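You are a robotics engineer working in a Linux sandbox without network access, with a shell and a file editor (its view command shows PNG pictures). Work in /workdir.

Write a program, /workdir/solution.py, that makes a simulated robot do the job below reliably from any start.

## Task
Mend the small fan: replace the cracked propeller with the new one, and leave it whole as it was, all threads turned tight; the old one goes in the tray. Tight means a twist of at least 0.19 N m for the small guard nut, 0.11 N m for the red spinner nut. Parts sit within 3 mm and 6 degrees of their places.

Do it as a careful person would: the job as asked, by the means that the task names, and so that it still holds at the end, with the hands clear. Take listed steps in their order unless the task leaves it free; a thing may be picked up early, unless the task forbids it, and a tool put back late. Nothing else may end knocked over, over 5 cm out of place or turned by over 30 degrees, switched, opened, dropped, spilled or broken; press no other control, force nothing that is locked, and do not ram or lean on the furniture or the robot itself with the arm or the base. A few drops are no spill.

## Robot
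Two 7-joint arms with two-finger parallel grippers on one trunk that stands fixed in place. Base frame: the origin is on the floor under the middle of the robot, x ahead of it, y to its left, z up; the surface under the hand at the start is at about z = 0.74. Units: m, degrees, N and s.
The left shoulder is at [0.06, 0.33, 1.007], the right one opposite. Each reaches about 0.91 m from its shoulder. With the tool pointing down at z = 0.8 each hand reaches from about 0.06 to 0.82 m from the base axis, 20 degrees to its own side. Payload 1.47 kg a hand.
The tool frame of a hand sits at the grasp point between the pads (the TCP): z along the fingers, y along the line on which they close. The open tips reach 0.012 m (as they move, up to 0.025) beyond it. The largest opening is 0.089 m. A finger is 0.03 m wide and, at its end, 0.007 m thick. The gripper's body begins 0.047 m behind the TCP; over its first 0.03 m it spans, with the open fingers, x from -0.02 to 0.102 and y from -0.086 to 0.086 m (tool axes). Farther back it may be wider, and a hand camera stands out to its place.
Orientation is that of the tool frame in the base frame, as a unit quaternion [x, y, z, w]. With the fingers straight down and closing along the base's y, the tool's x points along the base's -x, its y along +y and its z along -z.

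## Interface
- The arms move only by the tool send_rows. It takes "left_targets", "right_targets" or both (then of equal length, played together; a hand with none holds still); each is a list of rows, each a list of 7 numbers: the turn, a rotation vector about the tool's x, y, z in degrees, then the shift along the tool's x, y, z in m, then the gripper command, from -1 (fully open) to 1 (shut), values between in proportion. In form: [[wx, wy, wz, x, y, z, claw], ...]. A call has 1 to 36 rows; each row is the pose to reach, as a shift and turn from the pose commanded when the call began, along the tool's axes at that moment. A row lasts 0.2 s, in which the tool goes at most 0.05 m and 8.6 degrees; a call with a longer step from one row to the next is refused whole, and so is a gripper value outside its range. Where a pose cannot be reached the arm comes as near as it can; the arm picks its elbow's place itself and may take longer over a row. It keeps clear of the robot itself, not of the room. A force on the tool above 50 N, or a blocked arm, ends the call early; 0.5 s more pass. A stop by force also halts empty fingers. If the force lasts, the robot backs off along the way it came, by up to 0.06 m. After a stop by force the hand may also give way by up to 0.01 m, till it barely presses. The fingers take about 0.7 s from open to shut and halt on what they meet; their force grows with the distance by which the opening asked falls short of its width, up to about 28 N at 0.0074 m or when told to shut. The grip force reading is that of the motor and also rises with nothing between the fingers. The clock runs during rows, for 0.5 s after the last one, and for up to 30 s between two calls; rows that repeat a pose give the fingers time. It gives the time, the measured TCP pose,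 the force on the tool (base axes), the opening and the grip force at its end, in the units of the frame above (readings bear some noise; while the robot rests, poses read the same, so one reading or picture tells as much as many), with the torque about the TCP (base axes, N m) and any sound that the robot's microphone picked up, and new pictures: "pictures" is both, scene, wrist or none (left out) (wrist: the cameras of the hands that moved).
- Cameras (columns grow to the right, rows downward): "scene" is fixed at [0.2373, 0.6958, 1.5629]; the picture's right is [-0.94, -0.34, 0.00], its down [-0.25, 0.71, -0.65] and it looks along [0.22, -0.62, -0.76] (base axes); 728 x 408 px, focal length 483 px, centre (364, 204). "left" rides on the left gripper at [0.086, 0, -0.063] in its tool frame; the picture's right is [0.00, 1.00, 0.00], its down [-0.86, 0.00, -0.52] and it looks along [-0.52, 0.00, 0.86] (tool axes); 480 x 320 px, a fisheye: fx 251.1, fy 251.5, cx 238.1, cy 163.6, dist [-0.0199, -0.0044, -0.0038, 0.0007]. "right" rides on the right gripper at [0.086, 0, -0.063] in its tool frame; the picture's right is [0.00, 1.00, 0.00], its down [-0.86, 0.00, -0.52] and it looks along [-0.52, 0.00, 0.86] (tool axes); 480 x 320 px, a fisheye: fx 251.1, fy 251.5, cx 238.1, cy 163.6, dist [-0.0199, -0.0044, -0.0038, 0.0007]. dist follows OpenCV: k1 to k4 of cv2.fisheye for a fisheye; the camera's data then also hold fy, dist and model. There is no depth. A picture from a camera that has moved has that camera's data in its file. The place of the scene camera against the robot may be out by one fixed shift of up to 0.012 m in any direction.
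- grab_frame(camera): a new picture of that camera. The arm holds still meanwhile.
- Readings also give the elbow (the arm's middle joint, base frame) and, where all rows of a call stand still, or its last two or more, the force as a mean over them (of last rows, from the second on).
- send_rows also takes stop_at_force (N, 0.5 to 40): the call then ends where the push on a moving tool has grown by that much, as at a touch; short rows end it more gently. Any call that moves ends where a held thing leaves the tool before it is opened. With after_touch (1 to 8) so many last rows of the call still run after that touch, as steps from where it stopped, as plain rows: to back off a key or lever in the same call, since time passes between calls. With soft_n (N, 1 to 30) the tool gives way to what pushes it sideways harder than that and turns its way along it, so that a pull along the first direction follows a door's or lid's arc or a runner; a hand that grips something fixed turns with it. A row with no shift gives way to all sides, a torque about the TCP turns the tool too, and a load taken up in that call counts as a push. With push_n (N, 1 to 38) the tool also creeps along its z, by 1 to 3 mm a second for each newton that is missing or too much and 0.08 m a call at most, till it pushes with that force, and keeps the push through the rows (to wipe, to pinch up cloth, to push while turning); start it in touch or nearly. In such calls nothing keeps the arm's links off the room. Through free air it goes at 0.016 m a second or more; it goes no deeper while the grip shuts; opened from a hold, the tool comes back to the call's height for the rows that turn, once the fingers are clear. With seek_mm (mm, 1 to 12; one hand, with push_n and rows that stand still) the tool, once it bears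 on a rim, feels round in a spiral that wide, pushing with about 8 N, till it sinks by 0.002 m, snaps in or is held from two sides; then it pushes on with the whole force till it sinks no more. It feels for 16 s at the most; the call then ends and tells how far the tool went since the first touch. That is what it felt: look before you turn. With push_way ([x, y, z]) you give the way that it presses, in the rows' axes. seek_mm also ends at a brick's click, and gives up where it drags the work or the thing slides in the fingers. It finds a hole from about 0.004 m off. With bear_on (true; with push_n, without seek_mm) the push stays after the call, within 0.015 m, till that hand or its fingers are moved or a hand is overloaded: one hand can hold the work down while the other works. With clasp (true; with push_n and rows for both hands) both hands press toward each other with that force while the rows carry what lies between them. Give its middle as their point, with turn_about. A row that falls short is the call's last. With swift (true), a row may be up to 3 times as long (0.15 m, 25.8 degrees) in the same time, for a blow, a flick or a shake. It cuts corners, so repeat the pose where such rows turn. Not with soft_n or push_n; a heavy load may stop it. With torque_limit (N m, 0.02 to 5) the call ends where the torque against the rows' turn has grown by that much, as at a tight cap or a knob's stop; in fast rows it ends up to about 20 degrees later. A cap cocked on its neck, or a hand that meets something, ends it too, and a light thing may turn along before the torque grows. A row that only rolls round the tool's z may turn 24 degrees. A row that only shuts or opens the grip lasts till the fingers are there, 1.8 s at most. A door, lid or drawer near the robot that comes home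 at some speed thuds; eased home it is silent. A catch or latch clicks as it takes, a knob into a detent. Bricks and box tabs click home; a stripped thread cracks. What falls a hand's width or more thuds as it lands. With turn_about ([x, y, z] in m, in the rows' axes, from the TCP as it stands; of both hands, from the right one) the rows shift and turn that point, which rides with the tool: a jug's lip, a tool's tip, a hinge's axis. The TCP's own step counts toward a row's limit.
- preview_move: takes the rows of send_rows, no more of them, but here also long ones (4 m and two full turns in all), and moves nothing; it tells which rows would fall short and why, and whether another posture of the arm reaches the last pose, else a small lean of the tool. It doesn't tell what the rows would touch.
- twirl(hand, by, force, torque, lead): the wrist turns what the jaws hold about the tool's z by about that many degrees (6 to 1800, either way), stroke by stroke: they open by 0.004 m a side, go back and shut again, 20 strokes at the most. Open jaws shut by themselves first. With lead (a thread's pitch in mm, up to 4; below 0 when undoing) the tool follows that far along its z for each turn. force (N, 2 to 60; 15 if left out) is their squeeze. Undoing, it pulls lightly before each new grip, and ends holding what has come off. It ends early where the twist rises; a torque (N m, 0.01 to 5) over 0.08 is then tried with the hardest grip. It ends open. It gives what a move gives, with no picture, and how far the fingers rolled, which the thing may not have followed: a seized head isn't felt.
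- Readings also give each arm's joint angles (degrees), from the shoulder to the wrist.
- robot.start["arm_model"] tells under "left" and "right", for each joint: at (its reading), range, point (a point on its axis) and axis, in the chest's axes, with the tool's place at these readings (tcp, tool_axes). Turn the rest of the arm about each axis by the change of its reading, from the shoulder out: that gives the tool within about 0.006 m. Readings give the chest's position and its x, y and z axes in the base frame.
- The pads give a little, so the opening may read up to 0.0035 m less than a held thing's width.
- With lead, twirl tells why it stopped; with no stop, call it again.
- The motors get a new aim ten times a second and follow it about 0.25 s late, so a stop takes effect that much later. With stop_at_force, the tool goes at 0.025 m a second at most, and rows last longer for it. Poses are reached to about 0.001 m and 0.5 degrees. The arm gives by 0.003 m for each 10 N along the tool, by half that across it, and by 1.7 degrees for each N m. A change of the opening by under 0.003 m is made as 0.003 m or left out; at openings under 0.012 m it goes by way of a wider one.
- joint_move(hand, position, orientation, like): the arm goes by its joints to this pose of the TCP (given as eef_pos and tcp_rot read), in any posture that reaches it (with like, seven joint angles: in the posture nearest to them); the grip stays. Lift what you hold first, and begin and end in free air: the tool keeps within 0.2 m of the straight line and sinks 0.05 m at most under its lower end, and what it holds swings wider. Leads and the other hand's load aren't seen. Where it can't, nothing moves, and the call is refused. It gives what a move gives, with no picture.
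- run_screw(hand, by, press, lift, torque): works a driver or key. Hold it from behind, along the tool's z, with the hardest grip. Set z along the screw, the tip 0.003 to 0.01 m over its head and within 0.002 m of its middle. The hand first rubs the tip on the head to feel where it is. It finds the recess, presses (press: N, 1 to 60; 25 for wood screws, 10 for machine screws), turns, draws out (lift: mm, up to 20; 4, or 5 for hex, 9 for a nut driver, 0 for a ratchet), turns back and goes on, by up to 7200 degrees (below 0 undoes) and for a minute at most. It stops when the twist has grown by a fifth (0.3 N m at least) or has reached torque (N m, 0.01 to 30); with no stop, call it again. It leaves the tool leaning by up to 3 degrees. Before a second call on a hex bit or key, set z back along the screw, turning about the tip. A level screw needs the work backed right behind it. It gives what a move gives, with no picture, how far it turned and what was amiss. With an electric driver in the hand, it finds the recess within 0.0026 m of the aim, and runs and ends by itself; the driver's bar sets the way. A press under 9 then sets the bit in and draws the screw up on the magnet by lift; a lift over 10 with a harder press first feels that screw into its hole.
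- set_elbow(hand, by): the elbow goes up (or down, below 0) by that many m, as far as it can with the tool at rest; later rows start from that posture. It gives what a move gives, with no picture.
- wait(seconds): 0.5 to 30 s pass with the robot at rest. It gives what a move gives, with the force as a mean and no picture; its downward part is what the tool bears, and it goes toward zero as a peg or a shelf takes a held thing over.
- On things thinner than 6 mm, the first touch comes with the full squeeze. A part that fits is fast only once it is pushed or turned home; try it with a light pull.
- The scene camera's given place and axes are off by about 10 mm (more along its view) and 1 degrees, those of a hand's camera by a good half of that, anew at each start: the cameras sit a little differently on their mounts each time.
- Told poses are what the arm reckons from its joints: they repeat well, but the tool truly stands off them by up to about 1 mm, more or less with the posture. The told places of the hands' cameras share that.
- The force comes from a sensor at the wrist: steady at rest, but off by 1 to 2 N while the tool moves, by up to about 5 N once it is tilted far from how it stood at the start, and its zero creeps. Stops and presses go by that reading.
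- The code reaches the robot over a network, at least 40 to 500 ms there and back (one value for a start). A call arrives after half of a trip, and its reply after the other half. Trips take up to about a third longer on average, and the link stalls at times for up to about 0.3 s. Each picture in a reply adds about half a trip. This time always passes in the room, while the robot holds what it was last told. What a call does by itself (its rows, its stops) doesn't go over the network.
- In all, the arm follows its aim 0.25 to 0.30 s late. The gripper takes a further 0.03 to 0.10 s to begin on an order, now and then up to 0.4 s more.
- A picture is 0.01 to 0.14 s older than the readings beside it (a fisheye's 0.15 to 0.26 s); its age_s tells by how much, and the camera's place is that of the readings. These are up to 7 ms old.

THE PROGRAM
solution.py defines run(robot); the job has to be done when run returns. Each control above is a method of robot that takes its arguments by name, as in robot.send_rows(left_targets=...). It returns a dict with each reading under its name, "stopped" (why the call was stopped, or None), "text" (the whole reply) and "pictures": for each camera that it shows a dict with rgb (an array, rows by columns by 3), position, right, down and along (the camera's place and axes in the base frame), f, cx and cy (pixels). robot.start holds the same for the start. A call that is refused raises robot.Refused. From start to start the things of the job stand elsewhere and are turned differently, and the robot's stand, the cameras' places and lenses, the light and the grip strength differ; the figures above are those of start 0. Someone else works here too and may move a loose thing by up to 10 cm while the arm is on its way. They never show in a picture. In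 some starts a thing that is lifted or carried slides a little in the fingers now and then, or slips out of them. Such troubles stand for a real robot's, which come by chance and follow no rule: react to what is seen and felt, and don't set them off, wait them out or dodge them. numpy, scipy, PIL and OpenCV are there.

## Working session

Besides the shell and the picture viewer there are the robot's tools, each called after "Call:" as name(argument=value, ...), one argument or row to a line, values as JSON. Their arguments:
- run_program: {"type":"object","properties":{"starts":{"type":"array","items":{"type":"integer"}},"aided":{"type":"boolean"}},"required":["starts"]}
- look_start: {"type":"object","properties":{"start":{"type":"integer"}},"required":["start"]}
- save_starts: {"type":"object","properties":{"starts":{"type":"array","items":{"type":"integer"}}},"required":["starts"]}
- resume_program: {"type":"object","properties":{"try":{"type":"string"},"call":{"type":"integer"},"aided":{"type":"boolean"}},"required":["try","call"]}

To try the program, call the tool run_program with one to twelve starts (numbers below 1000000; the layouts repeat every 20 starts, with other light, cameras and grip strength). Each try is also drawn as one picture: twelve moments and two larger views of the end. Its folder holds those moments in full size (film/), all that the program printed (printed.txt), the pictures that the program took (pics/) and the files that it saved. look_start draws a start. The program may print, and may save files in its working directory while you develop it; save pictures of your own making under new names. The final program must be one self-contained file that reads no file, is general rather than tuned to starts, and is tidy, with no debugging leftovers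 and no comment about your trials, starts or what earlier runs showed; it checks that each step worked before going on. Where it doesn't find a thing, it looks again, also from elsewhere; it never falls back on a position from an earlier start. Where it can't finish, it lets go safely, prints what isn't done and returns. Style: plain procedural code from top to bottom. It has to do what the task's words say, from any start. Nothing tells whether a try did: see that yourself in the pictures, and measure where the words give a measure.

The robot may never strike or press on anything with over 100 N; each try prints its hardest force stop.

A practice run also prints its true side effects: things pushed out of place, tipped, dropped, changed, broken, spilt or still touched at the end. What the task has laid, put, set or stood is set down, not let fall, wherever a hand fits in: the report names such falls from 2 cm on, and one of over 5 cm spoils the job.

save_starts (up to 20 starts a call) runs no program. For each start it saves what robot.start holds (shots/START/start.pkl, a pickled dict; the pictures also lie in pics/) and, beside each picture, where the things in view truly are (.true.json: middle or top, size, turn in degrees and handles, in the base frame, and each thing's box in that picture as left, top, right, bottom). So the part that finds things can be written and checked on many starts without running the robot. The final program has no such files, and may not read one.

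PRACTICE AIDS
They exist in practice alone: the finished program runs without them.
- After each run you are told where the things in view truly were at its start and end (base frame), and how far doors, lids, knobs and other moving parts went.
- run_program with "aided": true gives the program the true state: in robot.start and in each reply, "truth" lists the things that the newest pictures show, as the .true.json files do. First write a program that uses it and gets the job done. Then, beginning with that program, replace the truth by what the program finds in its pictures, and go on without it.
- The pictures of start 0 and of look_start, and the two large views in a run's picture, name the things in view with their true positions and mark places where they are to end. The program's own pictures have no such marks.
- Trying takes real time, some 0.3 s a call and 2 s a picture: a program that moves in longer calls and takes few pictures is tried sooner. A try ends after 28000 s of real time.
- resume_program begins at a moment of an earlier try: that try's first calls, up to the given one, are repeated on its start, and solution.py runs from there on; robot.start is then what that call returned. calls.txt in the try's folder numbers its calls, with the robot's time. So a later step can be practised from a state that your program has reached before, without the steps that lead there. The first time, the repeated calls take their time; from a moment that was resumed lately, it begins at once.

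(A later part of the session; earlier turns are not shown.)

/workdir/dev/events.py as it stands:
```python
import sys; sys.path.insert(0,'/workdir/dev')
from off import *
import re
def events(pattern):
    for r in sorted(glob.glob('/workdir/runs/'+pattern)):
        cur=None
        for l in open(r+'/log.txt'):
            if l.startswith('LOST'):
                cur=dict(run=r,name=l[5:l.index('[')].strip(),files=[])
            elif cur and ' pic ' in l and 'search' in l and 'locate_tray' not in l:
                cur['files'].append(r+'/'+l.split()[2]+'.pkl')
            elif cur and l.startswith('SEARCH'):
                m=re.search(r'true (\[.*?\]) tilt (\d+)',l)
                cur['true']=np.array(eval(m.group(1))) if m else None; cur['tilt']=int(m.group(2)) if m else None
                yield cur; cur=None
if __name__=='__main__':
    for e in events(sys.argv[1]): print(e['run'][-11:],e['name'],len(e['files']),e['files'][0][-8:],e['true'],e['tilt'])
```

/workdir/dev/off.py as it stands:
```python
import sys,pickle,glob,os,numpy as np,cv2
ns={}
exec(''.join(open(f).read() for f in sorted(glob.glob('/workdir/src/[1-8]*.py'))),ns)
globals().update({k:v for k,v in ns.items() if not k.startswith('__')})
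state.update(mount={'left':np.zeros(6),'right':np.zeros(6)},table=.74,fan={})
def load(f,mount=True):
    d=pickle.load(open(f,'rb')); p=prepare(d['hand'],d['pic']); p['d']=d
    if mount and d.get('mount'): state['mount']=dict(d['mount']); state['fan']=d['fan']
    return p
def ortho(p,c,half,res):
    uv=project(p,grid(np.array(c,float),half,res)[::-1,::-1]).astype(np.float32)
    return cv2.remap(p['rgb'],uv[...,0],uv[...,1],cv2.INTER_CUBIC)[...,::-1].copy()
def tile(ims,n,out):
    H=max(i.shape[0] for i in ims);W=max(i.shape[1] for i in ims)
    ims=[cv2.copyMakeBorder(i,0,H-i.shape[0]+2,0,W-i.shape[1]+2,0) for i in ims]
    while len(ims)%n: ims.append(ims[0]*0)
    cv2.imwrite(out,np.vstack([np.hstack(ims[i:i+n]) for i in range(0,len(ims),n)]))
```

Call:
run_program(
  starts=[72,73,74,67],
  aided=true,
)

```text
start 72: the program ran to its end; ended at 808 s after 444 calls; force stops 0; side effects: none; picture: runs/027_start72/film.png
truly, at the start (base frame, m): new propeller middle [0.543, 0.301, 0.757], turned -147.0 degrees; small front guard middle [0.565, -0.02, 0.9], turned -90.0 degrees; small rear guard middle [0.565, -0.02, 0.855], turned -90.0 degrees; small guard nut middle [0.555, -0.02, 0.842], turned -90.0 degrees; red spinner nut middle [0.555, -0.02, 0.9], turned -90.0 degrees; black guard pin middle [0.682, -0.02, 0.876], turned -90.0 degrees; black guard pin middle [0.491, 0.09, 0.876], turned -90.0 degrees; black guard pin middle [0.492, -0.13, 0.876], turned -90.0 degrees; cracked propeller middle [0.555, -0.03, 0.874], turned -90.0 degrees; guard scrap top [0.601, -0.266, 0.744], turned -62.0 degrees
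truly, at the end (base frame, m): new propeller middle [0.512, 0.298, 0.759], turned 168.0 degrees; small front guard middle [0.672, 0.26, 0.77], turned 77.0 degrees; small rear guard middle [0.565, -0.02, 0.855], turned -90.0 degrees; small guard nut middle [0.555, -0.02, 0.842], turned -90.0 degrees; red spinner nut middle [0.555, -0.02, 0.9], turned -90.0 degrees; black guard pin middle [0.394, -0.203, 0.757], turned -180.0 degrees; black guard pin middle [0.395, -0.235, 0.757], turned -121.0 degrees; black guard pin middle [0.395, -0.266, 0.757], turned -61.0 degrees; cracked propeller middle [0.555, -0.03, 0.874], turned -92.0 degrees; guard scrap top [0.601, -0.266, 0.744], turned -62.0 degrees; leaflet middle [0.868, 0.16, 0.873], turned -90.0 degrees; yellow cross screwdriver middle [0.619, 0.675, 0.848], turned 83.0 degrees
the held thing slipped out; trying again
the fingers did not get the fallen front guard; trying again
the fingers did not get the fallen front guard; trying again
the fingers did not get the fallen front guard; trying again
the fingers did not get the fallen front guard; trying again
the fingers did not get the fallen front guard; trying again
the fingers did not get the fallen front guard; trying again
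the fingers did not get the fallen front guard; trying again
CRASH Trouble('too many tries have failed')

start 73: the program ran to its end; ended at 1115 s after 648 calls; force stops 0; side effects: none; picture: runs/027_start73/film.png
truly, at the start (base frame, m): new propeller middle [0.473, 0.413, 0.757], turned 91.0 degrees; small front guard middle [0.515, -0.02, 0.9], turned -90.0 degrees; small rear guard middle [0.515, -0.02, 0.855], turned -90.0 degrees; small guard nut middle [0.505, -0.02, 0.842], turned -90.0 degrees; red spinner nut middle [0.505, -0.02, 0.9], turned -90.0 degrees; black guard pin middle [0.632, -0.02, 0.876], turned -90.0 degrees; black guard pin middle [0.441, 0.09, 0.876], turned -90.0 degrees; black guard pin middle [0.442, -0.13, 0.876], turned -90.0 degrees; cracked propeller middle [0.505, -0.03, 0.874], turned -90.0 degrees; guard scrap top [0.669, -0.301, 0.744], turned -94.0 degrees
truly, at the end (base frame, m): new propeller middle [0.466, 0.436, 0.757], turned 90.0 degrees; small front guard middle [0.549, 0.296, 0.77], turned 48.0 degrees; small rear guard middle [0.515, -0.02, 0.855], turned -90.0 degrees; small guard nut middle [0.505, -0.02, 0.842], turned -90.0 degrees; red spinner nut middle [0.505, -0.02, 0.9], turned -90.0 degrees; black guard pin middle [0.345, -0.202, 0.757], turned -180.0 degrees; black guard pin middle [0.346, -0.235, 0.757], turned -121.0 degrees; black guard pin middle [0.346, -0.267, 0.757], turned -60.0 degrees; cracked propeller middle [0.505, -0.03, 0.874], turned -89.0 degrees; guard scrap top [0.669, -0.301, 0.744], turned -94.0 degrees; leaflet middle [0.767, 0.148, 0.873], turned -92.0 degrees
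the held thing slipped out; trying again
the held thing slipped out; trying again
the held thing slipped out; trying again
the fingers did not get the fallen front guard; trying again
the fingers did not get the fallen front guard; trying again
the fingers did not get the fallen front guard; trying again
the fingers did not get the fallen front guard; trying again
the fingers did not get the fallen front guard; trying again
the fingers did not get the fallen front guard; trying again
the fingers cannot get at the fallen front guard; trying again
CRASH Trouble('too many tries have failed')

start 74: the program ran to its end; ended at 664 s after 398 calls; force stops 0; side effects: none; picture: runs/027_start74/film.png
truly, at the start (base frame, m): new propeller middle [0.447, 0.148, 0.757], turned 83.0 degrees; small front guard middle [0.465, -0.12, 0.9], turned -90.0 degrees; small rear guard middle [0.465, -0.12, 0.855], turned -90.0 degrees; small guard nut middle [0.455, -0.12, 0.842], turned -90.0 degrees; red spinner nut middle [0.455, -0.12, 0.9], turned -90.0 degrees; black guard pin middle [0.582, -0.12, 0.876], turned -90.0 degrees; black guard pin middle [0.391, -0.01, 0.876], turned -90.0 degrees; black guard pin middle [0.391, -0.23, 0.876], turned -90.0 degrees; cracked propeller middle [0.455, -0.13, 0.874], turned -90.0 degrees; guard scrap top [0.475, -0.499, 0.744], turned -72.0 degrees; leaflet middle [0.785, 0.052, 0.873], turned -92.0 degrees
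truly, at the end (base frame, m): new propeller middle [0.452, 0.159, 0.757], turned 85.0 degrees; small front guard middle [0.465, -0.12, 0.9], turned -90.0 degrees; small rear guard middle [0.465, -0.12, 0.855], turned -90.0 degrees; red spinner nut middle [0.455, -0.12, 0.9], turned -90.0 degrees; black guard pin middle [0.295, -0.303, 0.757], turned -179.0 degrees; black guard pin middle [0.296, -0.335, 0.757], turned -120.0 degrees; black guard pin middle [0.296, -0.367, 0.757], turned -60.0 degrees; cracked propeller middle [0.455, -0.13, 0.874], turned -90.0 degrees; guard scrap top [0.475, -0.499, 0.744], turned -72.0 degrees; yellow cross screwdriver middle [0.519, 0.575, 0.848], turned 83.0 degrees; rubber cord bush middle [0.385, 0.57, 0.755], turned -90.0 degrees; red fibre washer middle [0.31, 0.63, 0.751], turned -90.0 degrees; grey pivot cap middle [0.385, 0.64, 0.747], turned -90.0 degrees; tray middle [0.475, -0.499, 0.755], turned -72.0 degrees; toothed tilt ring middle [0.32, 0.715, 0.744], turned -90.0 degrees; pointer dial middle [0.465, 0.64, 0.751], turned -60.0 degrees
the held thing slipped out; trying again
the held thing slipped out; trying again
the held thing slipped out; trying again

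start 67: the program ran to its end; ended at 897 s after 475 calls; force stops 0; side effects: none; picture: runs/027_start67/film.png
truly, at the start (base frame, m): new propeller middle [0.532, 0.327, 0.757], turned -2.0 degrees; small front guard middle [0.615, 0.03, 0.9], turned -90.0 degrees; small rear guard middle [0.615, 0.03, 0.855], turned -90.0 degrees; small guard nut middle [0.605, 0.03, 0.842], turned -90.0 degrees; red spinner nut middle [0.605, 0.03, 0.9], turned -90.0 degrees; black guard pin middle [0.732, 0.03, 0.876], turned -90.0 degrees; black guard pin middle [0.541, 0.14, 0.876], turned -90.0 degrees; black guard pin middle [0.542, -0.08, 0.876], turned -90.0 degrees; cracked propeller middle [0.605, 0.02, 0.874], turned -90.0 degrees; guard scrap top [0.666, -0.316, 0.744], turned -116.0 degrees
truly, at the end (base frame, m): new propeller middle [0.493, 0.355, 0.757], turned -12.0 degrees; small front guard middle [0.652, 0.272, 0.77], turned 42.0 degrees; small rear guard middle [0.615, 0.03, 0.855], turned -90.0 degrees; small guard nut middle [0.605, 0.03, 0.842], turned -90.0 degrees; red spinner nut middle [0.605, 0.03, 0.9], turned -90.0 degrees; black guard pin middle [0.444, -0.153, 0.757], turned 180.0 degrees; black guard pin middle [0.444, -0.186, 0.757], turned -120.0 degrees; black guard pin middle [0.445, -0.217, 0.757], turned -58.0 degrees; cracked propeller middle [0.605, 0.02, 0.874], turned -90.0 degrees; guard scrap top [0.666, -0.316, 0.744], turned -116.0 degrees
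the held thing slipped out; trying again
the fingers did not get the fallen front guard; trying again
the fingers did not get the fallen front guard; trying again
the fingers did not get the fallen front guard; trying again
the fingers did not get the fallen front guard; trying again
the fingers did not get the fallen front guard; trying again
the fingers did not get the fallen front guard; trying again
the fingers did not get the fallen front guard; trying again
CRASH Trouble('too many tries have failed')
```

```bash
cd /workdir && for s in 72 73 67 74; do echo == $s; grep -E "^(LOST|SEARCH)|PRINT" runs/027_start$s/log.txt | grep -v "did not get\|slipped out" | sed -e 's/PRINT t=[0-9.]* //; s/done: //; s/front guard //; s/\(\.[0-9][0-9][0-9]\)[0-9]*/\1/g' | awk '!s[$0]++' | cut -c1-130 | head -$([ $s = 73 -o $s = 74 ] && echo 22 || echo 8); done; python - <<'E'
import sys; sys.path.insert(0,'dev')
from events import *
ims=[]
for r in ('72','73','67'):
    E=list(events('027_start'+r)); e=E[0 if r!='73' else 2]
    for f in (e['files'][0],e['files'][2]): ims.append(load(f)['rgb'][...,::-1].copy())
tile([ims[i] for i in (0,2,4,1,3,5)],3,'/tmp/a.png')
E
```

```text
== 72
LOST [-0.032, 0.170, 0.268]
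search 0.393 [0.549, 0.267, 0.833]
search 0.664 [0.561, 0.279, 0.813]
SEARCH true [0.111, 0.281, 0.03] tilt 176 err [-0.104, 0.017, 0.013]
grab 0.011 left -0.0 [0.0, 0.0, -1.0]
search 0.382 [0.531, 0.228, 0.793]
search 0.720 [0.561, 0.276, 0.813]
SEARCH true [0.111, 0.280, 0.03] tilt 177 err [-0.104, 0.015, 0.013]
== 73
LOST [0.087, 0.275, 0.268]
search 1.057 [0.530, 0.211, 0.799]
SEARCH true [0.033, 0.231, 0.03] tilt 0 err [-0.008, -0.000, -0.000]
grab 0.012 left -15.0 [0.0, 0.0, -1.0]
PRINT yaw error -4.282
guard proud by 0.006
guard proud by -0.000
LOST [0.095, 0.307, 0.268]
search 1.044 [0.520, 0.231, 0.804]
SEARCH true [0.020, 0.246, 0.033] tilt 1 err [-0.005, 0.004, 0.001]
PRINT yaw error -2.432
LOST [0.043, 0.140, 0.268]
search 1.192 [0.423, 0.345, 0.789]
SEARCH true [0.047, 0.302, 0.03] tilt 180 err [-0.129, 0.062, -0.010]
grab 0.012 left -0.0 [0.0, 0.0, -1.0]
search 0.653 [0.699, 0.132, 0.794]
search 0.674 [0.516, 0.360, 0.794]
search 0.765 [0.516, 0.360, 0.789]
SEARCH true [0.050, 0.301, 0.03] tilt 180 err [-0.039, 0.078, -0.010]
grab 0.011 left 45.0 [0.0, 0.0, -1.0]
search 0.888 [0.459, 0.288, 0.889]
SEARCH true [0.043, 0.315, 0.03] tilt 180 err [-0.089, -0.007, 0.089]
== 67
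LOST [0.013, 0.172, 0.267]
search 0.502 [0.831, 0.094, 0.793]
search 0.651 [0.45, 0.301, 0.788]
search 0.708 [0.492, 0.304, 0.798]
SEARCH true [0.028, 0.312, 0.03] tilt 177 err [-0.141, -0.037, -0.001]
grab 0.012 left -0.0 [0.0, 0.0, -1.0]
search 0.521 [0.831, 0.094, 0.793]
search 0.618 [0.45, 0.301, 0.788]
== 74
LOST [-0.050, 0.367, 0.268]
search 0.679 [0.459, 0.160, 0.793]
search 0.806 [0.459, 0.160, 0.793]
SEARCH true [0.011, 0.282, 0.03] tilt 0 err [-0.007, -0.001, -0.006]
grab 0.011 left -30.0 [0.0, 0.0, -1.0]
PRINT yaw error 4.424
guard proud by -0.000
LOST [-0.025, 0.172, 0.267]
search 0.807 [0.450, -0.100, 0.933]
SEARCH true [0.005, 0.021, 0.167] tilt 0 err [-0.010, -0.001, -0.003]
grab -0.0 left -45.0 [0.0, 0.0, -1.0]
PRINT yaw error 2.010
guard proud by -0.0
LOST [-0.050, 0.345, 0.267]
search 0.725 [0.456, 0.156, 0.793]
search 0.762 [0.456, 0.156, 0.793]
SEARCH true [0.010, 0.277, 0.03] tilt 0 err [-0.009, -0.001, -0.006]
PRINT yaw error -3.907
guard proud by 0.000
```

View /tmp/a.png

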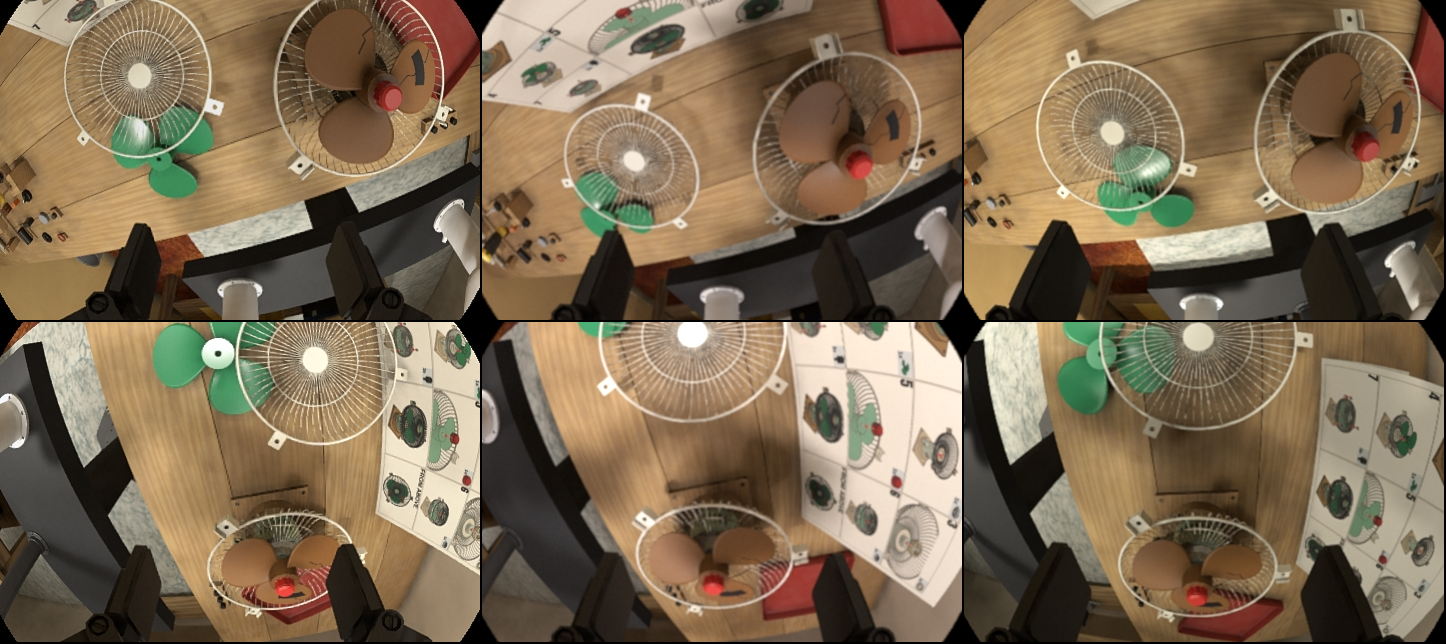

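```bash
cd /workdir; wc -l src/*.py; cat src/10_base.py src/20_vision.py
```

```text
  315 src/10_base.py
  134 src/20_vision.py
   69 src/30_find.py
  106 src/35_find2.py
  310 src/40_handle.py
  122 src/50_locate.py
  327 src/60_fallen.py
  208 src/80_run.py
   47 src/90_dev.py
 1638 total
"""Mend the small fan: swap the cracked propeller for the new one and leave it whole and tight.

Everything is located with the two wrist cameras. Heights are found and checked by touch.
Lengths are in m, angles in degrees; the heights of parts are counted from the table top.
"""
from contextlib import suppress
from functools import partial
from itertools import product

import cv2
import numpy as np
from scipy.ndimage import map_coordinates
from scipy.optimize import least_squares
from scipy.spatial.transform import Rotation

LEFT, RIGHT = 'left', 'right'
SIDE = {LEFT: 1, RIGHT: -1}
OTHER = {LEFT: RIGHT, RIGHT: LEFT}
SHOULDER = {LEFT: np.array([0.06, 0.33, 1.007]), RIGHT: np.array([0.06, -0.33, 1.007])}
FULL_OPENING = 0.089
TIP = 0.0256                # from the TCP to the tips of the nearly shut fingers
FINGER_HALF = 0.015         # half the width of a finger
MOST_SPAN = 0.636           # from the shoulder to the wrist, the arm nearly straight
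NOMINAL_TABLE = 0.74
CLEAR = 0.25                # height at which the TCP passes over the fan
HIGH = 0.31                 # height at which the arm may change its posture

# The fan's parts.
BADGE_RADIUS, BADGE_TOP = 0.014, 0.190      # green disc on the front guard's boss
GUARD_RADIUS = 0.120
PIN_CIRCLE, TAB_TOP, LUG_TOP = 0.127, 0.1345, 0.138
PIN_RADIUS, PIN_HEAD, PIN_SHANK = 0.0075, 0.014, 0.012
HOLE_RADIUS, HOLE_PITCH, BLOCK_TOP = 0.0033, 0.032, 0.016
SPINNER_HEIGHT, SPINNER_FOOT = 0.018, 0.151
HUB_HEIGHT, HUB_FOOT = 0.034, 0.117
BORE_RADIUS, SHAFT_TOP = 0.0036, 0.1635
GUARD_NUT_TOP = 0.109
TRAY_FLOOR, TRAY_RIM = 0.004, 0.030

# How round things look: the colour measure in which they stand out, and rings of depth and radius.
BADGE_MARK = 'green', [(0, BADGE_RADIUS)]
BORE_MARK = 'dark', [(0, BORE_RADIUS)]
HOLE_MARK = 'dark', [(0, HOLE_RADIUS)]
PIN_MARK = 'black', [(0, PIN_RADIUS), (PIN_HEAD, PIN_RADIUS)]
SPINNER_MARK = 'red', [(0, 0.0108), (0.006, 0.0146), (SPINNER_HEIGHT, 0.0144)]

# How the fingers take them: the TCP's height `above` the top, the `opening` before and the `width` in the grip.
# `twist` is the least that counts as tight, in N m. A thing that has fallen is searched for as far off as it may
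# `roll`, between two `heights`, as a `patch` (colour measure, least and most width in pixels, usual strength)
# on a `ground` (colour measure, least value).
GUARD = dict(name='front guard', mark=BADGE_MARK, height=0.060, radius=0.137, above=0.0115, opening=0.050, width=0.040,
             roll=0.24, heights=(0.05, 0.23), patch=('green', 9, 45, 0.6), ground=('green', -0.2))
SPINNER = dict(name='spinner nut', mark=SPINNER_MARK, height=SPINNER_HEIGHT, radius=0.03, above=0.0098, opening=0.042,
               width=0.029, twist=0.11, roll=0.36, heights=(0.011, 0.19), patch=('red', 9, 41, 1.2), ground=('red', -0.3))
OLD_PROPELLER = dict(name='cracked propeller', mark=BORE_MARK, height=HUB_HEIGHT, radius=0.102, above=0.0135,
                     opening=0.056, width=0.0424, roll=0.2, heights=(0.03, 0.2), patch=('dark', 3, 13, 0.9),
                     ground=('warm', 0.35))
NEW_PROPELLER = dict(OLD_PROPELLER, name='new propeller', patch=('dark', 3, 13, 0.7), ground=('green', 0.25))
GUARD_NUT = dict(name='guard nut', above=0.012, opening=0.062, width=0.049, twist=0.19)
PIN = dict(name='pin', mark=PIN_MARK, radius=0.03, opening=0.021, width=2 * PIN_RADIUS,
           roll=0.36, heights=(0.008, 0.026), patch=('black', 5, 27, 1.4), ground=('warm', 0.35))

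state = {}


class Trouble(Exception):
    """A step did not work."""


class Slipped(Trouble):
    """A thing has left the fingers, or is not where they put it."""


# ---------------------------------------------------------------- geometry

def unit(angle):
    angle = np.radians(angle)
    return np.stack([np.cos(angle), np.sin(angle), np.zeros_like(angle)], -1)


def up(height):
    return np.array([0.0, 0.0, height])


def level(point, z):
    return np.array([point[0], point[1], z])


def apart(a, b):
    return np.linalg.norm((np.asarray(a) - b)[..., :2], axis=-1)


def bearing(vector):
    return np.degrees(np.arctan2(vector[..., 1], vector[..., 0]))


def wrap(angle, period=360):
    return (angle + period / 2) % period - period / 2


def spin(angle):
    return Rotation.from_euler('z', angle, degrees=True)


def down(facing, lean=0):
    """Fingers down, the camera on the side `facing`; with lean the fingers point to that side."""
    return spin(facing + 180) * Rotation.from_quat([0, 1, 0, 0]) * Rotation.from_euler('y', lean, degrees=True)


def facing_of(rotation):
    return bearing(rotation.apply([0, 1, 0])) + 90


def outward(hand, point):
    return bearing(point - SHOULDER[hand])


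def winding(hand, point, facing):
    """How far the wrist is wound from its stop, 0 to 360, with the camera on the side `facing`."""
    return (SIDE[hand] * (facing - outward(hand, point)) + 180) % 360


def facing_at(hand, point, wound):
    return outward(hand, point) + SIDE[hand] * (wound - 180)


def span(hand, point, rotation):
    along = rotation.apply([0, 0, 1])
    reach = point - 0.247 * along - SHOULDER[hand]
    across = reach - along * (reach @ along)
    return np.linalg.norm(reach - 0.076 * across / np.linalg.norm(across))


def within_reach(hand, point, rotation):
    """The rotation, tipped away from the shoulder as far as the arm's length asks for."""
    axis = unit(outward(hand, point) - 90)
    for tip in range(45):
        tipped = Rotation.from_rotvec(axis * tip, degrees=True) * rotation
        if span(hand, point, tipped) <= MOST_SPAN:
            break
    return tipped


# ---------------------------------------------------------------- motion

def reading(hand, name):
    return np.array(state['now'][f'{hand}_{name}'], float)


def place(hand):
    return reading(hand, 'eef_pos')


def attitude(hand):
    return Rotation.from_quat(reading(hand, 'tcp_rot'))


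def take_reply(reply):
    state['now'] = reply
    if 'left the tool' in reply['text']:
        raise Slipped('the held thing slipped out')
    return reply


def send(hand, rows, **options):
    """Play rows of turn and shift with the present gripper order; True if a guard ended them."""
    claw = 1 - 2 * state['opening'][hand] / FULL_OPENING
    rows = [[*map(float, row), claw] for row in rows]
    stopped = take_reply(state['robot'].send_rows(**{f'{hand}_targets': rows}, **options))['stopped']
    guarded = 'stop_at_force' in options or 'torque_limit' in options
    if stopped and not (guarded and ('asked' in stopped or 'blocked' in stopped)):
        raise Trouble(stopped)
    return bool(stopped)


def follow(hand, poses):
    """Play poses given in the base frame, with further rows put in where the tool turns too fast."""
    steps = [(place(hand), attitude(hand))]
    for point, rotation in poses:
        start, first = steps[-1]
        turn = (first.inv() * rotation).as_rotvec()
        count = int(np.degrees(np.linalg.norm(turn)) / 7.9) + 1
        steps += [(start + (point - start) * part, first * Rotation.from_rotvec(turn * part))
                  for part in np.arange(1, count + 1) / count]
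    for first in range(1, len(steps), 22):
        here, back = place(hand), attitude(hand).inv()
        send(hand, [[*(back * rotation).as_rotvec(degrees=True), *back.apply(point - here)]
                    for point, rotation in steps[first:first + 22]])


def wound_now(hand):
    wound = winding(hand, place(hand), facing_of(attitude(hand)))
    return wound + 360 * round((reading(hand, 'joint angles')[6] + 175 - wound) / 360)


def move(hand, *points, rotation=None, step=0.04, hold=0):
    """Go through the points; the tool turns on the longest leg, the way round that the wrist allows."""
    start, first = place(hand), attitude(hand)
    last = first if rotation is None else rotation
    facing = facing_of(first)
    turn = wrap(facing_of(last) - facing)
    if rotation is not None:
        wound = winding(hand, points[-1], facing_of(last))
        turn += SIDE[hand] * 360 * round((wound - wound_now(hand) - SIDE[hand] * turn) / 360)
    tilt = (first.inv() * spin(-turn) * last).as_rotvec(degrees=True)
    legs = list(zip([start, *points], points))
    turning = int(np.argmax([apart(a, b) for a, b in legs]))
    poses = []
    for number, (a, b) in enumerate(legs):
        swing = np.hypot(turn, np.linalg.norm(tilt)) if number == turning else 0
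        count = int(np.ceil(max(1, np.linalg.norm(b - a) / step, swing / 7.5)))
        for part in np.arange(1, count + 1) / count:
            done = np.clip(number - turning + part, 0, 1)
            point = a + (b - a) * part
            turned = spin(turn * done) * first * Rotation.from_rotvec(tilt * done, degrees=True)
            poses.append((point, within_reach(hand, point, turned)))
    follow(hand, poses + poses[-1:] * hold)


def reach(hand, point, rotation):
    """Go high over the point by the joints, which also puts the elbow back in its best place."""
    z = state['table'] + HIGH
    if place(hand)[2] < z - 0.01:
        move(hand, level(place(hand), z), step=0.048)
    over = level(point, max(z, point[2]))
    posture = [-SIDE[hand] * outward(hand, over), 20, 0, 90, 0, 80, winding(hand, over, facing_of(rotation)) - 180]
    rotation = within_reach(hand, over, rotation)
    for _ in range(2):
        try:
            take_reply(state['robot'].joint_move(hand=hand, position=over.tolist(), like=np.array(posture).tolist(),
                                                 orientation=rotation.as_quat().tolist()))
            return
        except state['robot'].Refused:
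            move(hand, over, rotation=rotation)


def travel(hand, point, rotation, height=CLEAR, step=0.04, hold=1):
    """Go to the point by way of the given height over the table."""
    here, z = place(hand), state['table'] + height
    over = level(point, max(z, point[2])) if apart(here, point) > 0.01 else point
    rise = [level(here, z)] if here[2] < z - 0.002 and apart(here, point) > 0.01 else []
    arrives = over[2] < point[2] + 0.002
    move(hand, *rise, over, rotation=rotation, step=step, hold=hold * arrives)
    if np.linalg.norm(place(hand) - over) > 0.005:
        reach(hand, point, rotation)
        arrives = False
    if not arrives:
        move(hand, point, rotation=rotation, step=step, hold=hold)


def shift(hand, *legs, step=0.01, **options):
    """Move along straight legs without turning; True if a guard ended the move."""
    steps = []
    for leg in legs:
        count = int(np.ceil(np.linalg.norm(leg) / step)) or 1
        steps += [attitude(hand).inv().apply(leg) / count] * count
    return any(send(hand, [[0, 0, 0, *to] for to in np.cumsum(steps[first:first + 36], 0)], **options)
               for first in range(0, len(steps), 36))


def touch(hand, lowest, force=3.0, step=0.002):
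    """Lower the TCP to `lowest` at most; True if it met something on the way."""
    return shift(hand, up(lowest - place(hand)[2]), step=step, stop_at_force=force)


def lower(hand, goal, beyond=0.0, force=3.0, step=0.002):
    """Feel down to the goal, and `beyond` it, correcting sideways on the way; True if it met something."""
    if place(hand)[2] > goal[2] + 0.008:
        way = goal + up(0.005) - place(hand)
        if shift(hand, level(way, -0.002), up(way[2] + 0.002), step=0.003, stop_at_force=force):
            return True
    way = goal - place(hand)
    return shift(hand, level(way, way[2] / 2), up(way[2] / 2 - beyond), step=step, stop_at_force=force)


def press(hand, force, lowest, stride=0.003):
    """Push straight down, giving way sideways, until the force or the height is reached or something snaps in.

    The hand then eases off without lifting. Returns whether there was a snap.
    """
    zero, back, aim = reading(hand, 'wrist_force'), attitude(hand).inv(), place(hand)
    snapped = False
    for _ in range(18):
        push = reading(hand, 'wrist_force') - zero
        if snapped or place(hand)[2] < lowest or (push[2] > force and apart(push, 0) < 0.2 * force):
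            break
        step = level(0.0003 * push, 0 if push[2] > force else -stride)
        aim += step
        blocked = send(hand, [[0, 0, 0, *back.apply(step)]] * 3, stop_at_force=30)
        snapped = 'snap' in state['now']['text']
        if blocked:
            break
    shift(hand, place(hand) - aim, step=0.004)
    return snapped


def set_fingers(hand, opening):
    state['opening'][hand] = opening
    send(hand, [[0] * 6])
    return float(reading(hand, 'opening'))


def rest(hand):
    """Take the hand aside, out of the other one's way."""
    aside = np.array([0.30, SIDE[hand] * 0.53, state['table'] + 0.35])
    if apart(place(hand), aside) > 0.03:
        reach(hand, aside, down(facing_at(hand, aside, np.clip(wound_now(hand), 60, 300))))


def work_with(hand):
    rest(OTHER[hand])
    state['hand'] = hand
    return hand


# ---------------------------------------------------------------- pictures

def look(hand):
    """A new picture from the hand's camera, with the colour measures that tell the parts apart."""
    return prepare(hand, state['robot'].grab_frame(camera=hand)['pictures'][hand])


def prepare(hand, picture):
    red, green, blue = cv2.GaussianBlur(picture['rgb'].astype(np.float32), (0, 0), 0.7).transpose(2, 0, 1)
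    left, _, right = np.linalg.svd(np.array([picture['right'], picture['down'], picture['along']], float).T)
    total = red + green + blue + 20
    return dict(picture, hand=hand, axes=left @ right,
                green=3 * (green - red) / total, red=3 * (red - green) / total, warm=3 * (red - blue) / total,
                dark=-np.log(total), black=-np.log(total) - 3 * (red - blue) / total)


def camera(picture, mount=None):
    mount = state['mount'][picture['hand']] if mount is None else mount
    return (picture['position'] + picture['axes'] @ mount[:3],
            picture['axes'] @ Rotation.from_rotvec(mount[3:]).as_matrix())


def project(picture, points, mount=None):
    eye, axes = camera(picture, mount)
    seen = (points - eye) @ axes
    aside = np.hypot(seen[..., 0], seen[..., 1]) + 1e-12
    angle = np.arctan2(aside, seen[..., 2])
    bent = angle * np.polyval([*picture['dist'][::-1], 1], np.minimum(angle, 1.2) ** 2) / aside
    return np.stack([picture['cx'] + picture['f'] * seen[..., 0] * bent,
                     picture['cy'] + picture['fy'] * seen[..., 1] * bent], -1)


def sample(picture, measure, points, last_row=320):
    """The picture's measure where it shows these points; NaN outside the picture."""
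    column, row = np.moveaxis(project(picture, points), -1, 0)
    values = map_coordinates(picture[measure], [row, column], order=1, cval=np.nan)
    inside = (np.hypot(column - picture['cx'], row - picture['cy']) < 250) & (row < last_row)
    return np.where(inside, values, np.nan)


def grid(middle, half, pitch):
    steps = np.arange(-half, half + pitch / 2, pitch)
    x, y = np.meshgrid(steps, steps, indexing='ij')
    return middle + np.stack([x, y, np.zeros_like(x)], -1)


def outline(picture, top, rings, count):
    """Points on the silhouette of an upright round thing, relative to its top, and their outward directions."""
    normals = unit(np.arange(count) * 360 / count)
    depths, radii = np.transpose(rings)
    eye = camera(picture)[0] - top
    shrink = eye[2] / (eye[2] + depths)
    ring = (np.outer(normals @ eye, 1 - shrink) + radii * shrink).argmax(1)
    return radii[ring, None] * normals - np.outer(depths[ring], up(1)), normals


def contrast(picture, mark, tops, band):
    """For each possible top: by how much the mark's measure falls across nearly all of its silhouette."""
    measure, rings = mark
    rim, normals = outline(picture, tops.reshape(-1, 3).mean(0), rings, 16)
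    points = tops[..., None, :] + rim
    fall = sample(picture, measure, points - band * normals) - sample(picture, measure, points + band * normals)
    return np.sort(np.nan_to_num(fall, nan=-1.0), -1)[..., 2:10].mean(-1)


def fit_round(picture, mark, top, band):
    """Fit the silhouette to the nearest edges: the top, the change of radius and the share of edges that agree."""
    measure, rings = mark
    steps = np.linspace(-band, band, 33)
    grown = 0.0
    for _ in range(3):
        rim, normals = outline(picture, top, rings, 48)
        profiles = sample(picture, measure, top + rim[:, None] + normals[:, None] * (grown + steps[:, None]))
        falls = np.nan_to_num(-np.gradient(profiles, axis=1))
        strongest = falls.max(1, keepdims=True)
        weights = np.clip(falls - 0.6 * strongest, 0, None) + 1e-12
        weights *= np.abs(steps - steps[falls.argmax(1), None]) < 0.5 * band
        edges = weights @ steps / weights.sum(1)
        design = np.column_stack([normals[:, :2], np.ones(len(normals))])
        trust = np.clip(strongest[:, 0] / (np.median(strongest) + 1e-9), 0, 1)
        misses = np.zeros(len(normals))
        for _ in range(6):
            weight = trust / (1 + (misses / 0.0003) ** 2)
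            change = np.linalg.lstsq(design * weight[:, None], edges * weight, rcond=None)[0]
            misses = design @ change - edges
        top = top + level(change, 0)
        grown += np.clip(change[2], -band / 2, band / 2)
    return top, grown, np.mean((np.abs(misses) < 0.0006) & (trust > 0.3))


def best_cell(cells, scores):
    return cells[np.unravel_index(scores.argmax(), scores.shape)]


def find_round(picture, mark, guess, half):
    """The top of a round thing within `half` of the guess, or None."""
    radius = np.max(mark[1], 0)[1]
    band = min(0.0025, 0.6 * radius)
    tops = grid(guess, half, max(0.6 * band, half / 70))
    scores = contrast(picture, mark, tops, band)
    if scores.max() < 0.1:
        return None
    top, grown, agreeing = fit_round(picture, mark, best_cell(tops, scores), band)
    pixel = np.linalg.norm(camera(picture)[0] - top) / picture['f']
    if agreeing < 0.45 or abs(grown) > 0.0003 + 0.15 * radius + 1.2 * pixel:
        return None
    return top


def view_from(hand, point, rotation, offset, height=CLEAR):
    """Take a picture with the point at this offset in the tool's frame."""
    travel(hand, point - rotation.apply(offset), rotation, height, hold=2)
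    return look(hand)


def sight(hand, mark, top, rotation, offset, half):
    """Look closely for a round thing, also from two other sides in case of glare: its top, or None, and the picture."""
    for aside in ([0, 0, 0], [0, 0.045, 0.06], [0, -0.045, 0.06]):
        picture = view_from(hand, top, rotation, np.add(offset, aside))
        seen = find_round(picture, mark, top, half)
        if seen is not None:
            break
    return seen, picture


def views_round(hand, point):
    """Pictures of the table round a point, from high up and from one side after another."""
    set_fingers(hand, FULL_OPENING)
    for wound, aside in ((180, 0.05), (80, 0.05), (280, 0.05), (180, -0.08), (40, 0.12), (320, 0.12)):
        facing = facing_at(hand, point, wound)
        reach(hand, point + aside * unit(facing), down(facing))
        yield look(hand)
```

```bash
cd /workdir; cat src/30_find.py src/35_find2.py
```

```text
# ---------------------------------------------------------------- finding things

def badge_scores(picture, tops):
    """How much each place looks like the badge: a pale green disc in a white ring."""
    ring = tops[..., None, :] + (BADGE_RADIUS + 0.004) * unit(np.arange(0, 360, 30))
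    white = (np.abs(sample(picture, 'green', ring)) < 0.17) & (sample(picture, 'warm', ring) < 0.4)
    return contrast(picture, BADGE_MARK, tops, 0.004).clip(0) * white.mean(-1) ** 2


def find_fan(hand):
    """Roughly, the green badge on the front guard: the place on which two pictures agree."""
    z = state['table'] + BADGE_TOP
    tops = grid(np.array([0.52, -0.02, z]), 0.24, 0.003)
    pictures = [prepare(side, state['robot'].start['pictures'][side]) for side in (LEFT, RIGHT)]
    scores = [badge_scores(picture, tops) for picture in pictures]
    for x, y, wound in ((0.50, -0.12, 60), (0.48, 0.05, 45), (0.52, -0.10, 130), (0.40, -0.22, 40)):
        spot = np.array([x, y, z + 0.18])
        travel(hand, spot, down(facing_at(hand, spot, wound)), hold=2)
        scores.append(badge_scores(look(hand), tops))
        agreed = np.sort([cv2.dilate(score, np.ones((7, 7))) for score in scores], 0)[-2]
        seen = np.where(agreed > 0.17, scores[-1], 0)
        if seen.max() > 0.17:
            return best_cell(tops, seen)
    raise Trouble('the fan was not found')


def calibrate(hand, badge):
    """Work out how the hand's camera really sits, from views of the badge and one touch on it."""
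    views = []

    def adjust(height=None):
        def misses(x):
            errors = [project(picture, x[6:], x[:6]) - pixel for picture, pixel in views]
            felt = (x[8] - badge[2]) / 0.02 if height is None else (x[8] - height) / 0.0001
            return np.r_[np.ravel(errors) / 0.4, x[:3] / 0.005, x[3:6] / 0.01, felt]
        fit = least_squares(misses, np.r_[state['mount'][hand], badge], loss='soft_l1', f_scale=2, x_scale=0.001)
        state['mount'][hand] = fit.x[:6]
        return fit.x[6:], np.median(np.abs(fit.fun[:2 * len(views)])) * 0.4

    for wound, lean, offset in ((60, 0, [0, 0, 0.05]), (60, 0, [0.065, 0.06, 0.05]), (120, 0, [0.06, -0.06, 0.05]),
                                (180, 0, [0, 0, 0.05]), (180, 20, [0.06, 0, 0.12]), (240, 0, [0.06, 0.06, 0.05]),
                                (300, 0, [0.06, -0.06, 0.05]), (300, 0, [0, 0, 0.05])):
        rotation = down(facing_at(hand, badge, wound), lean)
        picture = view_from(hand, badge, rotation, offset, height=0.23)
        top = find_round(picture, BADGE_MARK, badge, 0.025)
        if top is not None:
            views.append((picture, project(picture, top)))
    if len(views) < 5:
        raise Trouble(f'the {hand} camera does not see the fan well enough')
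    badge, _ = adjust()
    set_fingers(hand, 0)
    move(hand, badge + up(TIP + 0.012))
    if not touch(hand, badge[2] + TIP - 0.018):
        raise Trouble('the front guard was not felt where it was seen')
    height = place(hand)[2] - TIP
    shift(hand, up(0.04), step=0.02)
    badge, _ = adjust(height)
    for number, (picture, pixel) in enumerate(views):
        top = find_round(picture, BADGE_MARK, badge, 0.004)
        if top is not None:
            views[number] = picture, project(picture, top)
    badge, error = adjust(height)
    if error > 1.5:
        raise Trouble(f'the views of the {hand} camera do not agree')
    state['fan'][hand] = badge - up(BADGE_TOP)
    state['table'] = badge[2] - BADGE_TOP
    return [picture for picture, _ in views]


def table_view(picture, measure, cells):
    """The measure at the cells, leaving out the rows in which the fingers stand."""
    return sample(picture, measure, cells, last_row=205)


def largest_patch(mask):
    count, labels, stats, _ = cv2.connectedComponentsWithStats(mask.astype(np.uint8))
    return labels == 1 + stats[1:, cv2.CC_STAT_AREA].argmax() if count > 1 else mask


def room(pictures, cells):
    """For each cell, the distance to the nearest thing on the table, or to a little beyond its near edge."""
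    seen = np.zeros(cells.shape[:2], bool)
    taken = np.zeros(cells.shape[:2], bool)
    for picture in pictures:
        green, warm, dark = (table_view(picture, measure, cells) for measure in ('green', 'warm', 'dark'))
        wood = (green < -0.1) & (green > -0.5) & (warm > 0.3)
        if wood.sum() > 100:
            shade = np.nan_to_num(dark - np.median(dark[wood])).astype(np.float32)
            sharp = shade - cv2.morphologyEx(shade, cv2.MORPH_OPEN, np.ones((17, 17), np.uint8)) > 0.3
            sharp &= cv2.morphologyEx(cv2.medianBlur(shade, 3), cv2.MORPH_GRADIENT, np.ones((3, 3), np.uint8)) > 0.25
            other = (warm < np.median(warm[wood]) - 0.22) | (green < np.median(green[wood]) - 0.22)
            seen |= ~np.isnan(green)
            taken |= ~np.isnan(green) & (sharp | other)
    free = seen & (cv2.morphologyEx(taken.astype(np.uint8), cv2.MORPH_OPEN, np.ones((2, 2), np.uint8)) == 0)
    pitch = apart(cells[0, 0], cells[0, 1])
    edge = np.argmax(free.sum(1) > 0.7 * seen.sum(1) + 10)
    free[max(0, edge - round(0.016 / pitch)):edge + 2] = free[edge + 2]
    return cv2.distanceTransform(np.pad(free, 1).astype(np.uint8), cv2.DIST_L2, cv2.DIST_MASK_PRECISE)[1:-1, 1:-1] * pitch


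def find_tray(picture, around):
    """The tray's middle, its turn and its half sides, or None."""
    cells = grid(level(around, state['table'] + TRAY_RIM), 0.36, 0.002)
    red = sample(picture, 'red', cells) > 0.5
    patch = largest_patch(cv2.morphologyEx(red.astype(np.uint8), cv2.MORPH_OPEN, np.ones((3, 3), np.uint8)) > 0)
    if patch.sum() * 0.002 ** 2 < 0.02:
        return None
    middle, sides, turn = cv2.minAreaRect((cells[patch][:, :2] * 1000).astype(np.float32))
    if min(sides) < 210 or max(sides) > 280:
        return None
    return level(np.array(middle) / 1000, state['table']), turn, np.array(sides) / 2000


def find_block(picture, around):
    """The three holes of the pin block, or None."""
    cells = grid(level(around, state['table'] + BLOCK_TOP), 0.2, 0.0015)
    scores = contrast(picture, HOLE_MARK, cells, 0.003)
    peaks = (scores == cv2.dilate(scores, np.ones((7, 7)))) & (scores > 0.2)
    peaks &= sample(picture, 'warm', cells + [0.008, 0, 0]) > 0.3
    holes, scores = cells[peaks], scores[peaks]
    best, found = 0, None
    for middle, score in zip(holes, scores):
        ends = np.flatnonzero(np.abs(apart(holes, middle) - HOLE_PITCH) < 0.004)
        for a in ends:
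            for b in ends:
                if apart((holes[a] + holes[b]) / 2, middle) < 0.002 and min(score, scores[a], scores[b]) > best:
                    best, found = min(score, scores[a], scores[b]), [holes[a], middle, holes[b]]
    return found


def pin_bearings(pictures, fan):
    """Where the three black pins stand round the fan."""
    angles = np.arange(0, 120, 0.5)[:, None] + [0, 120, 240]
    tops = fan + PIN_CIRCLE * unit(angles) + up(TAB_TOP + PIN_HEAD)
    scores = np.zeros(len(angles))
    for picture in pictures:
        for pin in range(3):
            scores += contrast(picture, ('dark', [(0, PIN_RADIUS)]), tops[:, pin], 0.004).clip(0)
    return wrap(angles[scores.argmax(), 0], 120) + np.array([0, 120, 240])


def blade_turn(picture, measure, hub):
    """The direction of a propeller's blades, up to a third of a turn."""
    angles = np.arange(0, 360, 3.0)
    rings = hub + np.arange(0.045, 0.09, 0.005)[:, None, None] * unit(angles) - up(HUB_HEIGHT / 2)
    values = sample(picture, measure, rings)
    values = np.nan_to_num(values - np.nanmean(values))
    return np.degrees(np.angle((values * np.exp(3j * np.radians(angles))).sum())) / 3


def find_propeller(picture, around, half):
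    """Roughly, the top of the new propeller's hub, or None."""
    cells = grid(level(around, state['table'] + HUB_HEIGHT / 2), half, 0.003)
    green = sample(picture, 'green', cells)
    patches = cv2.morphologyEx((green > 0.1).astype(np.uint8), cv2.MORPH_CLOSE, np.ones((3, 3), np.uint8))
    count, labels = cv2.connectedComponents(patches)
    vivid = np.bincount(labels[green > 0.55], minlength=count + 1)[1:]
    if vivid.max() * 0.003 ** 2 < 0.002:
        return None
    middle = cells[labels == 1 + vivid.argmax()].mean(0)
    return level(middle, state['table'] + HUB_HEIGHT)


def tab_turn(picture, badge):
    """The direction of the front guard's tabs, up to a third of a turn, when it lies on the table."""
    angles = np.arange(0, 360, 0.25)
    rings = badge + np.array([0.1315, 0.133, 0.1345])[:, None, None] * unit(angles) - up(BADGE_TOP - TAB_TOP)
    white = -sample(picture, 'warm', rings).mean(0)
    white = np.nan_to_num(white - np.nanmedian(white)).reshape(3, -1).sum(0)
    wide = sum(np.roll(white, by) for by in range(-18, 19))
    near = wide.argmax() + np.arange(-32, 33)
    weights = np.clip(white.take(near, mode='wrap') / (wide.max() / 37) - 0.3, 0, 0.4)
    return weights @ near / weights.sum() * 0.25
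```

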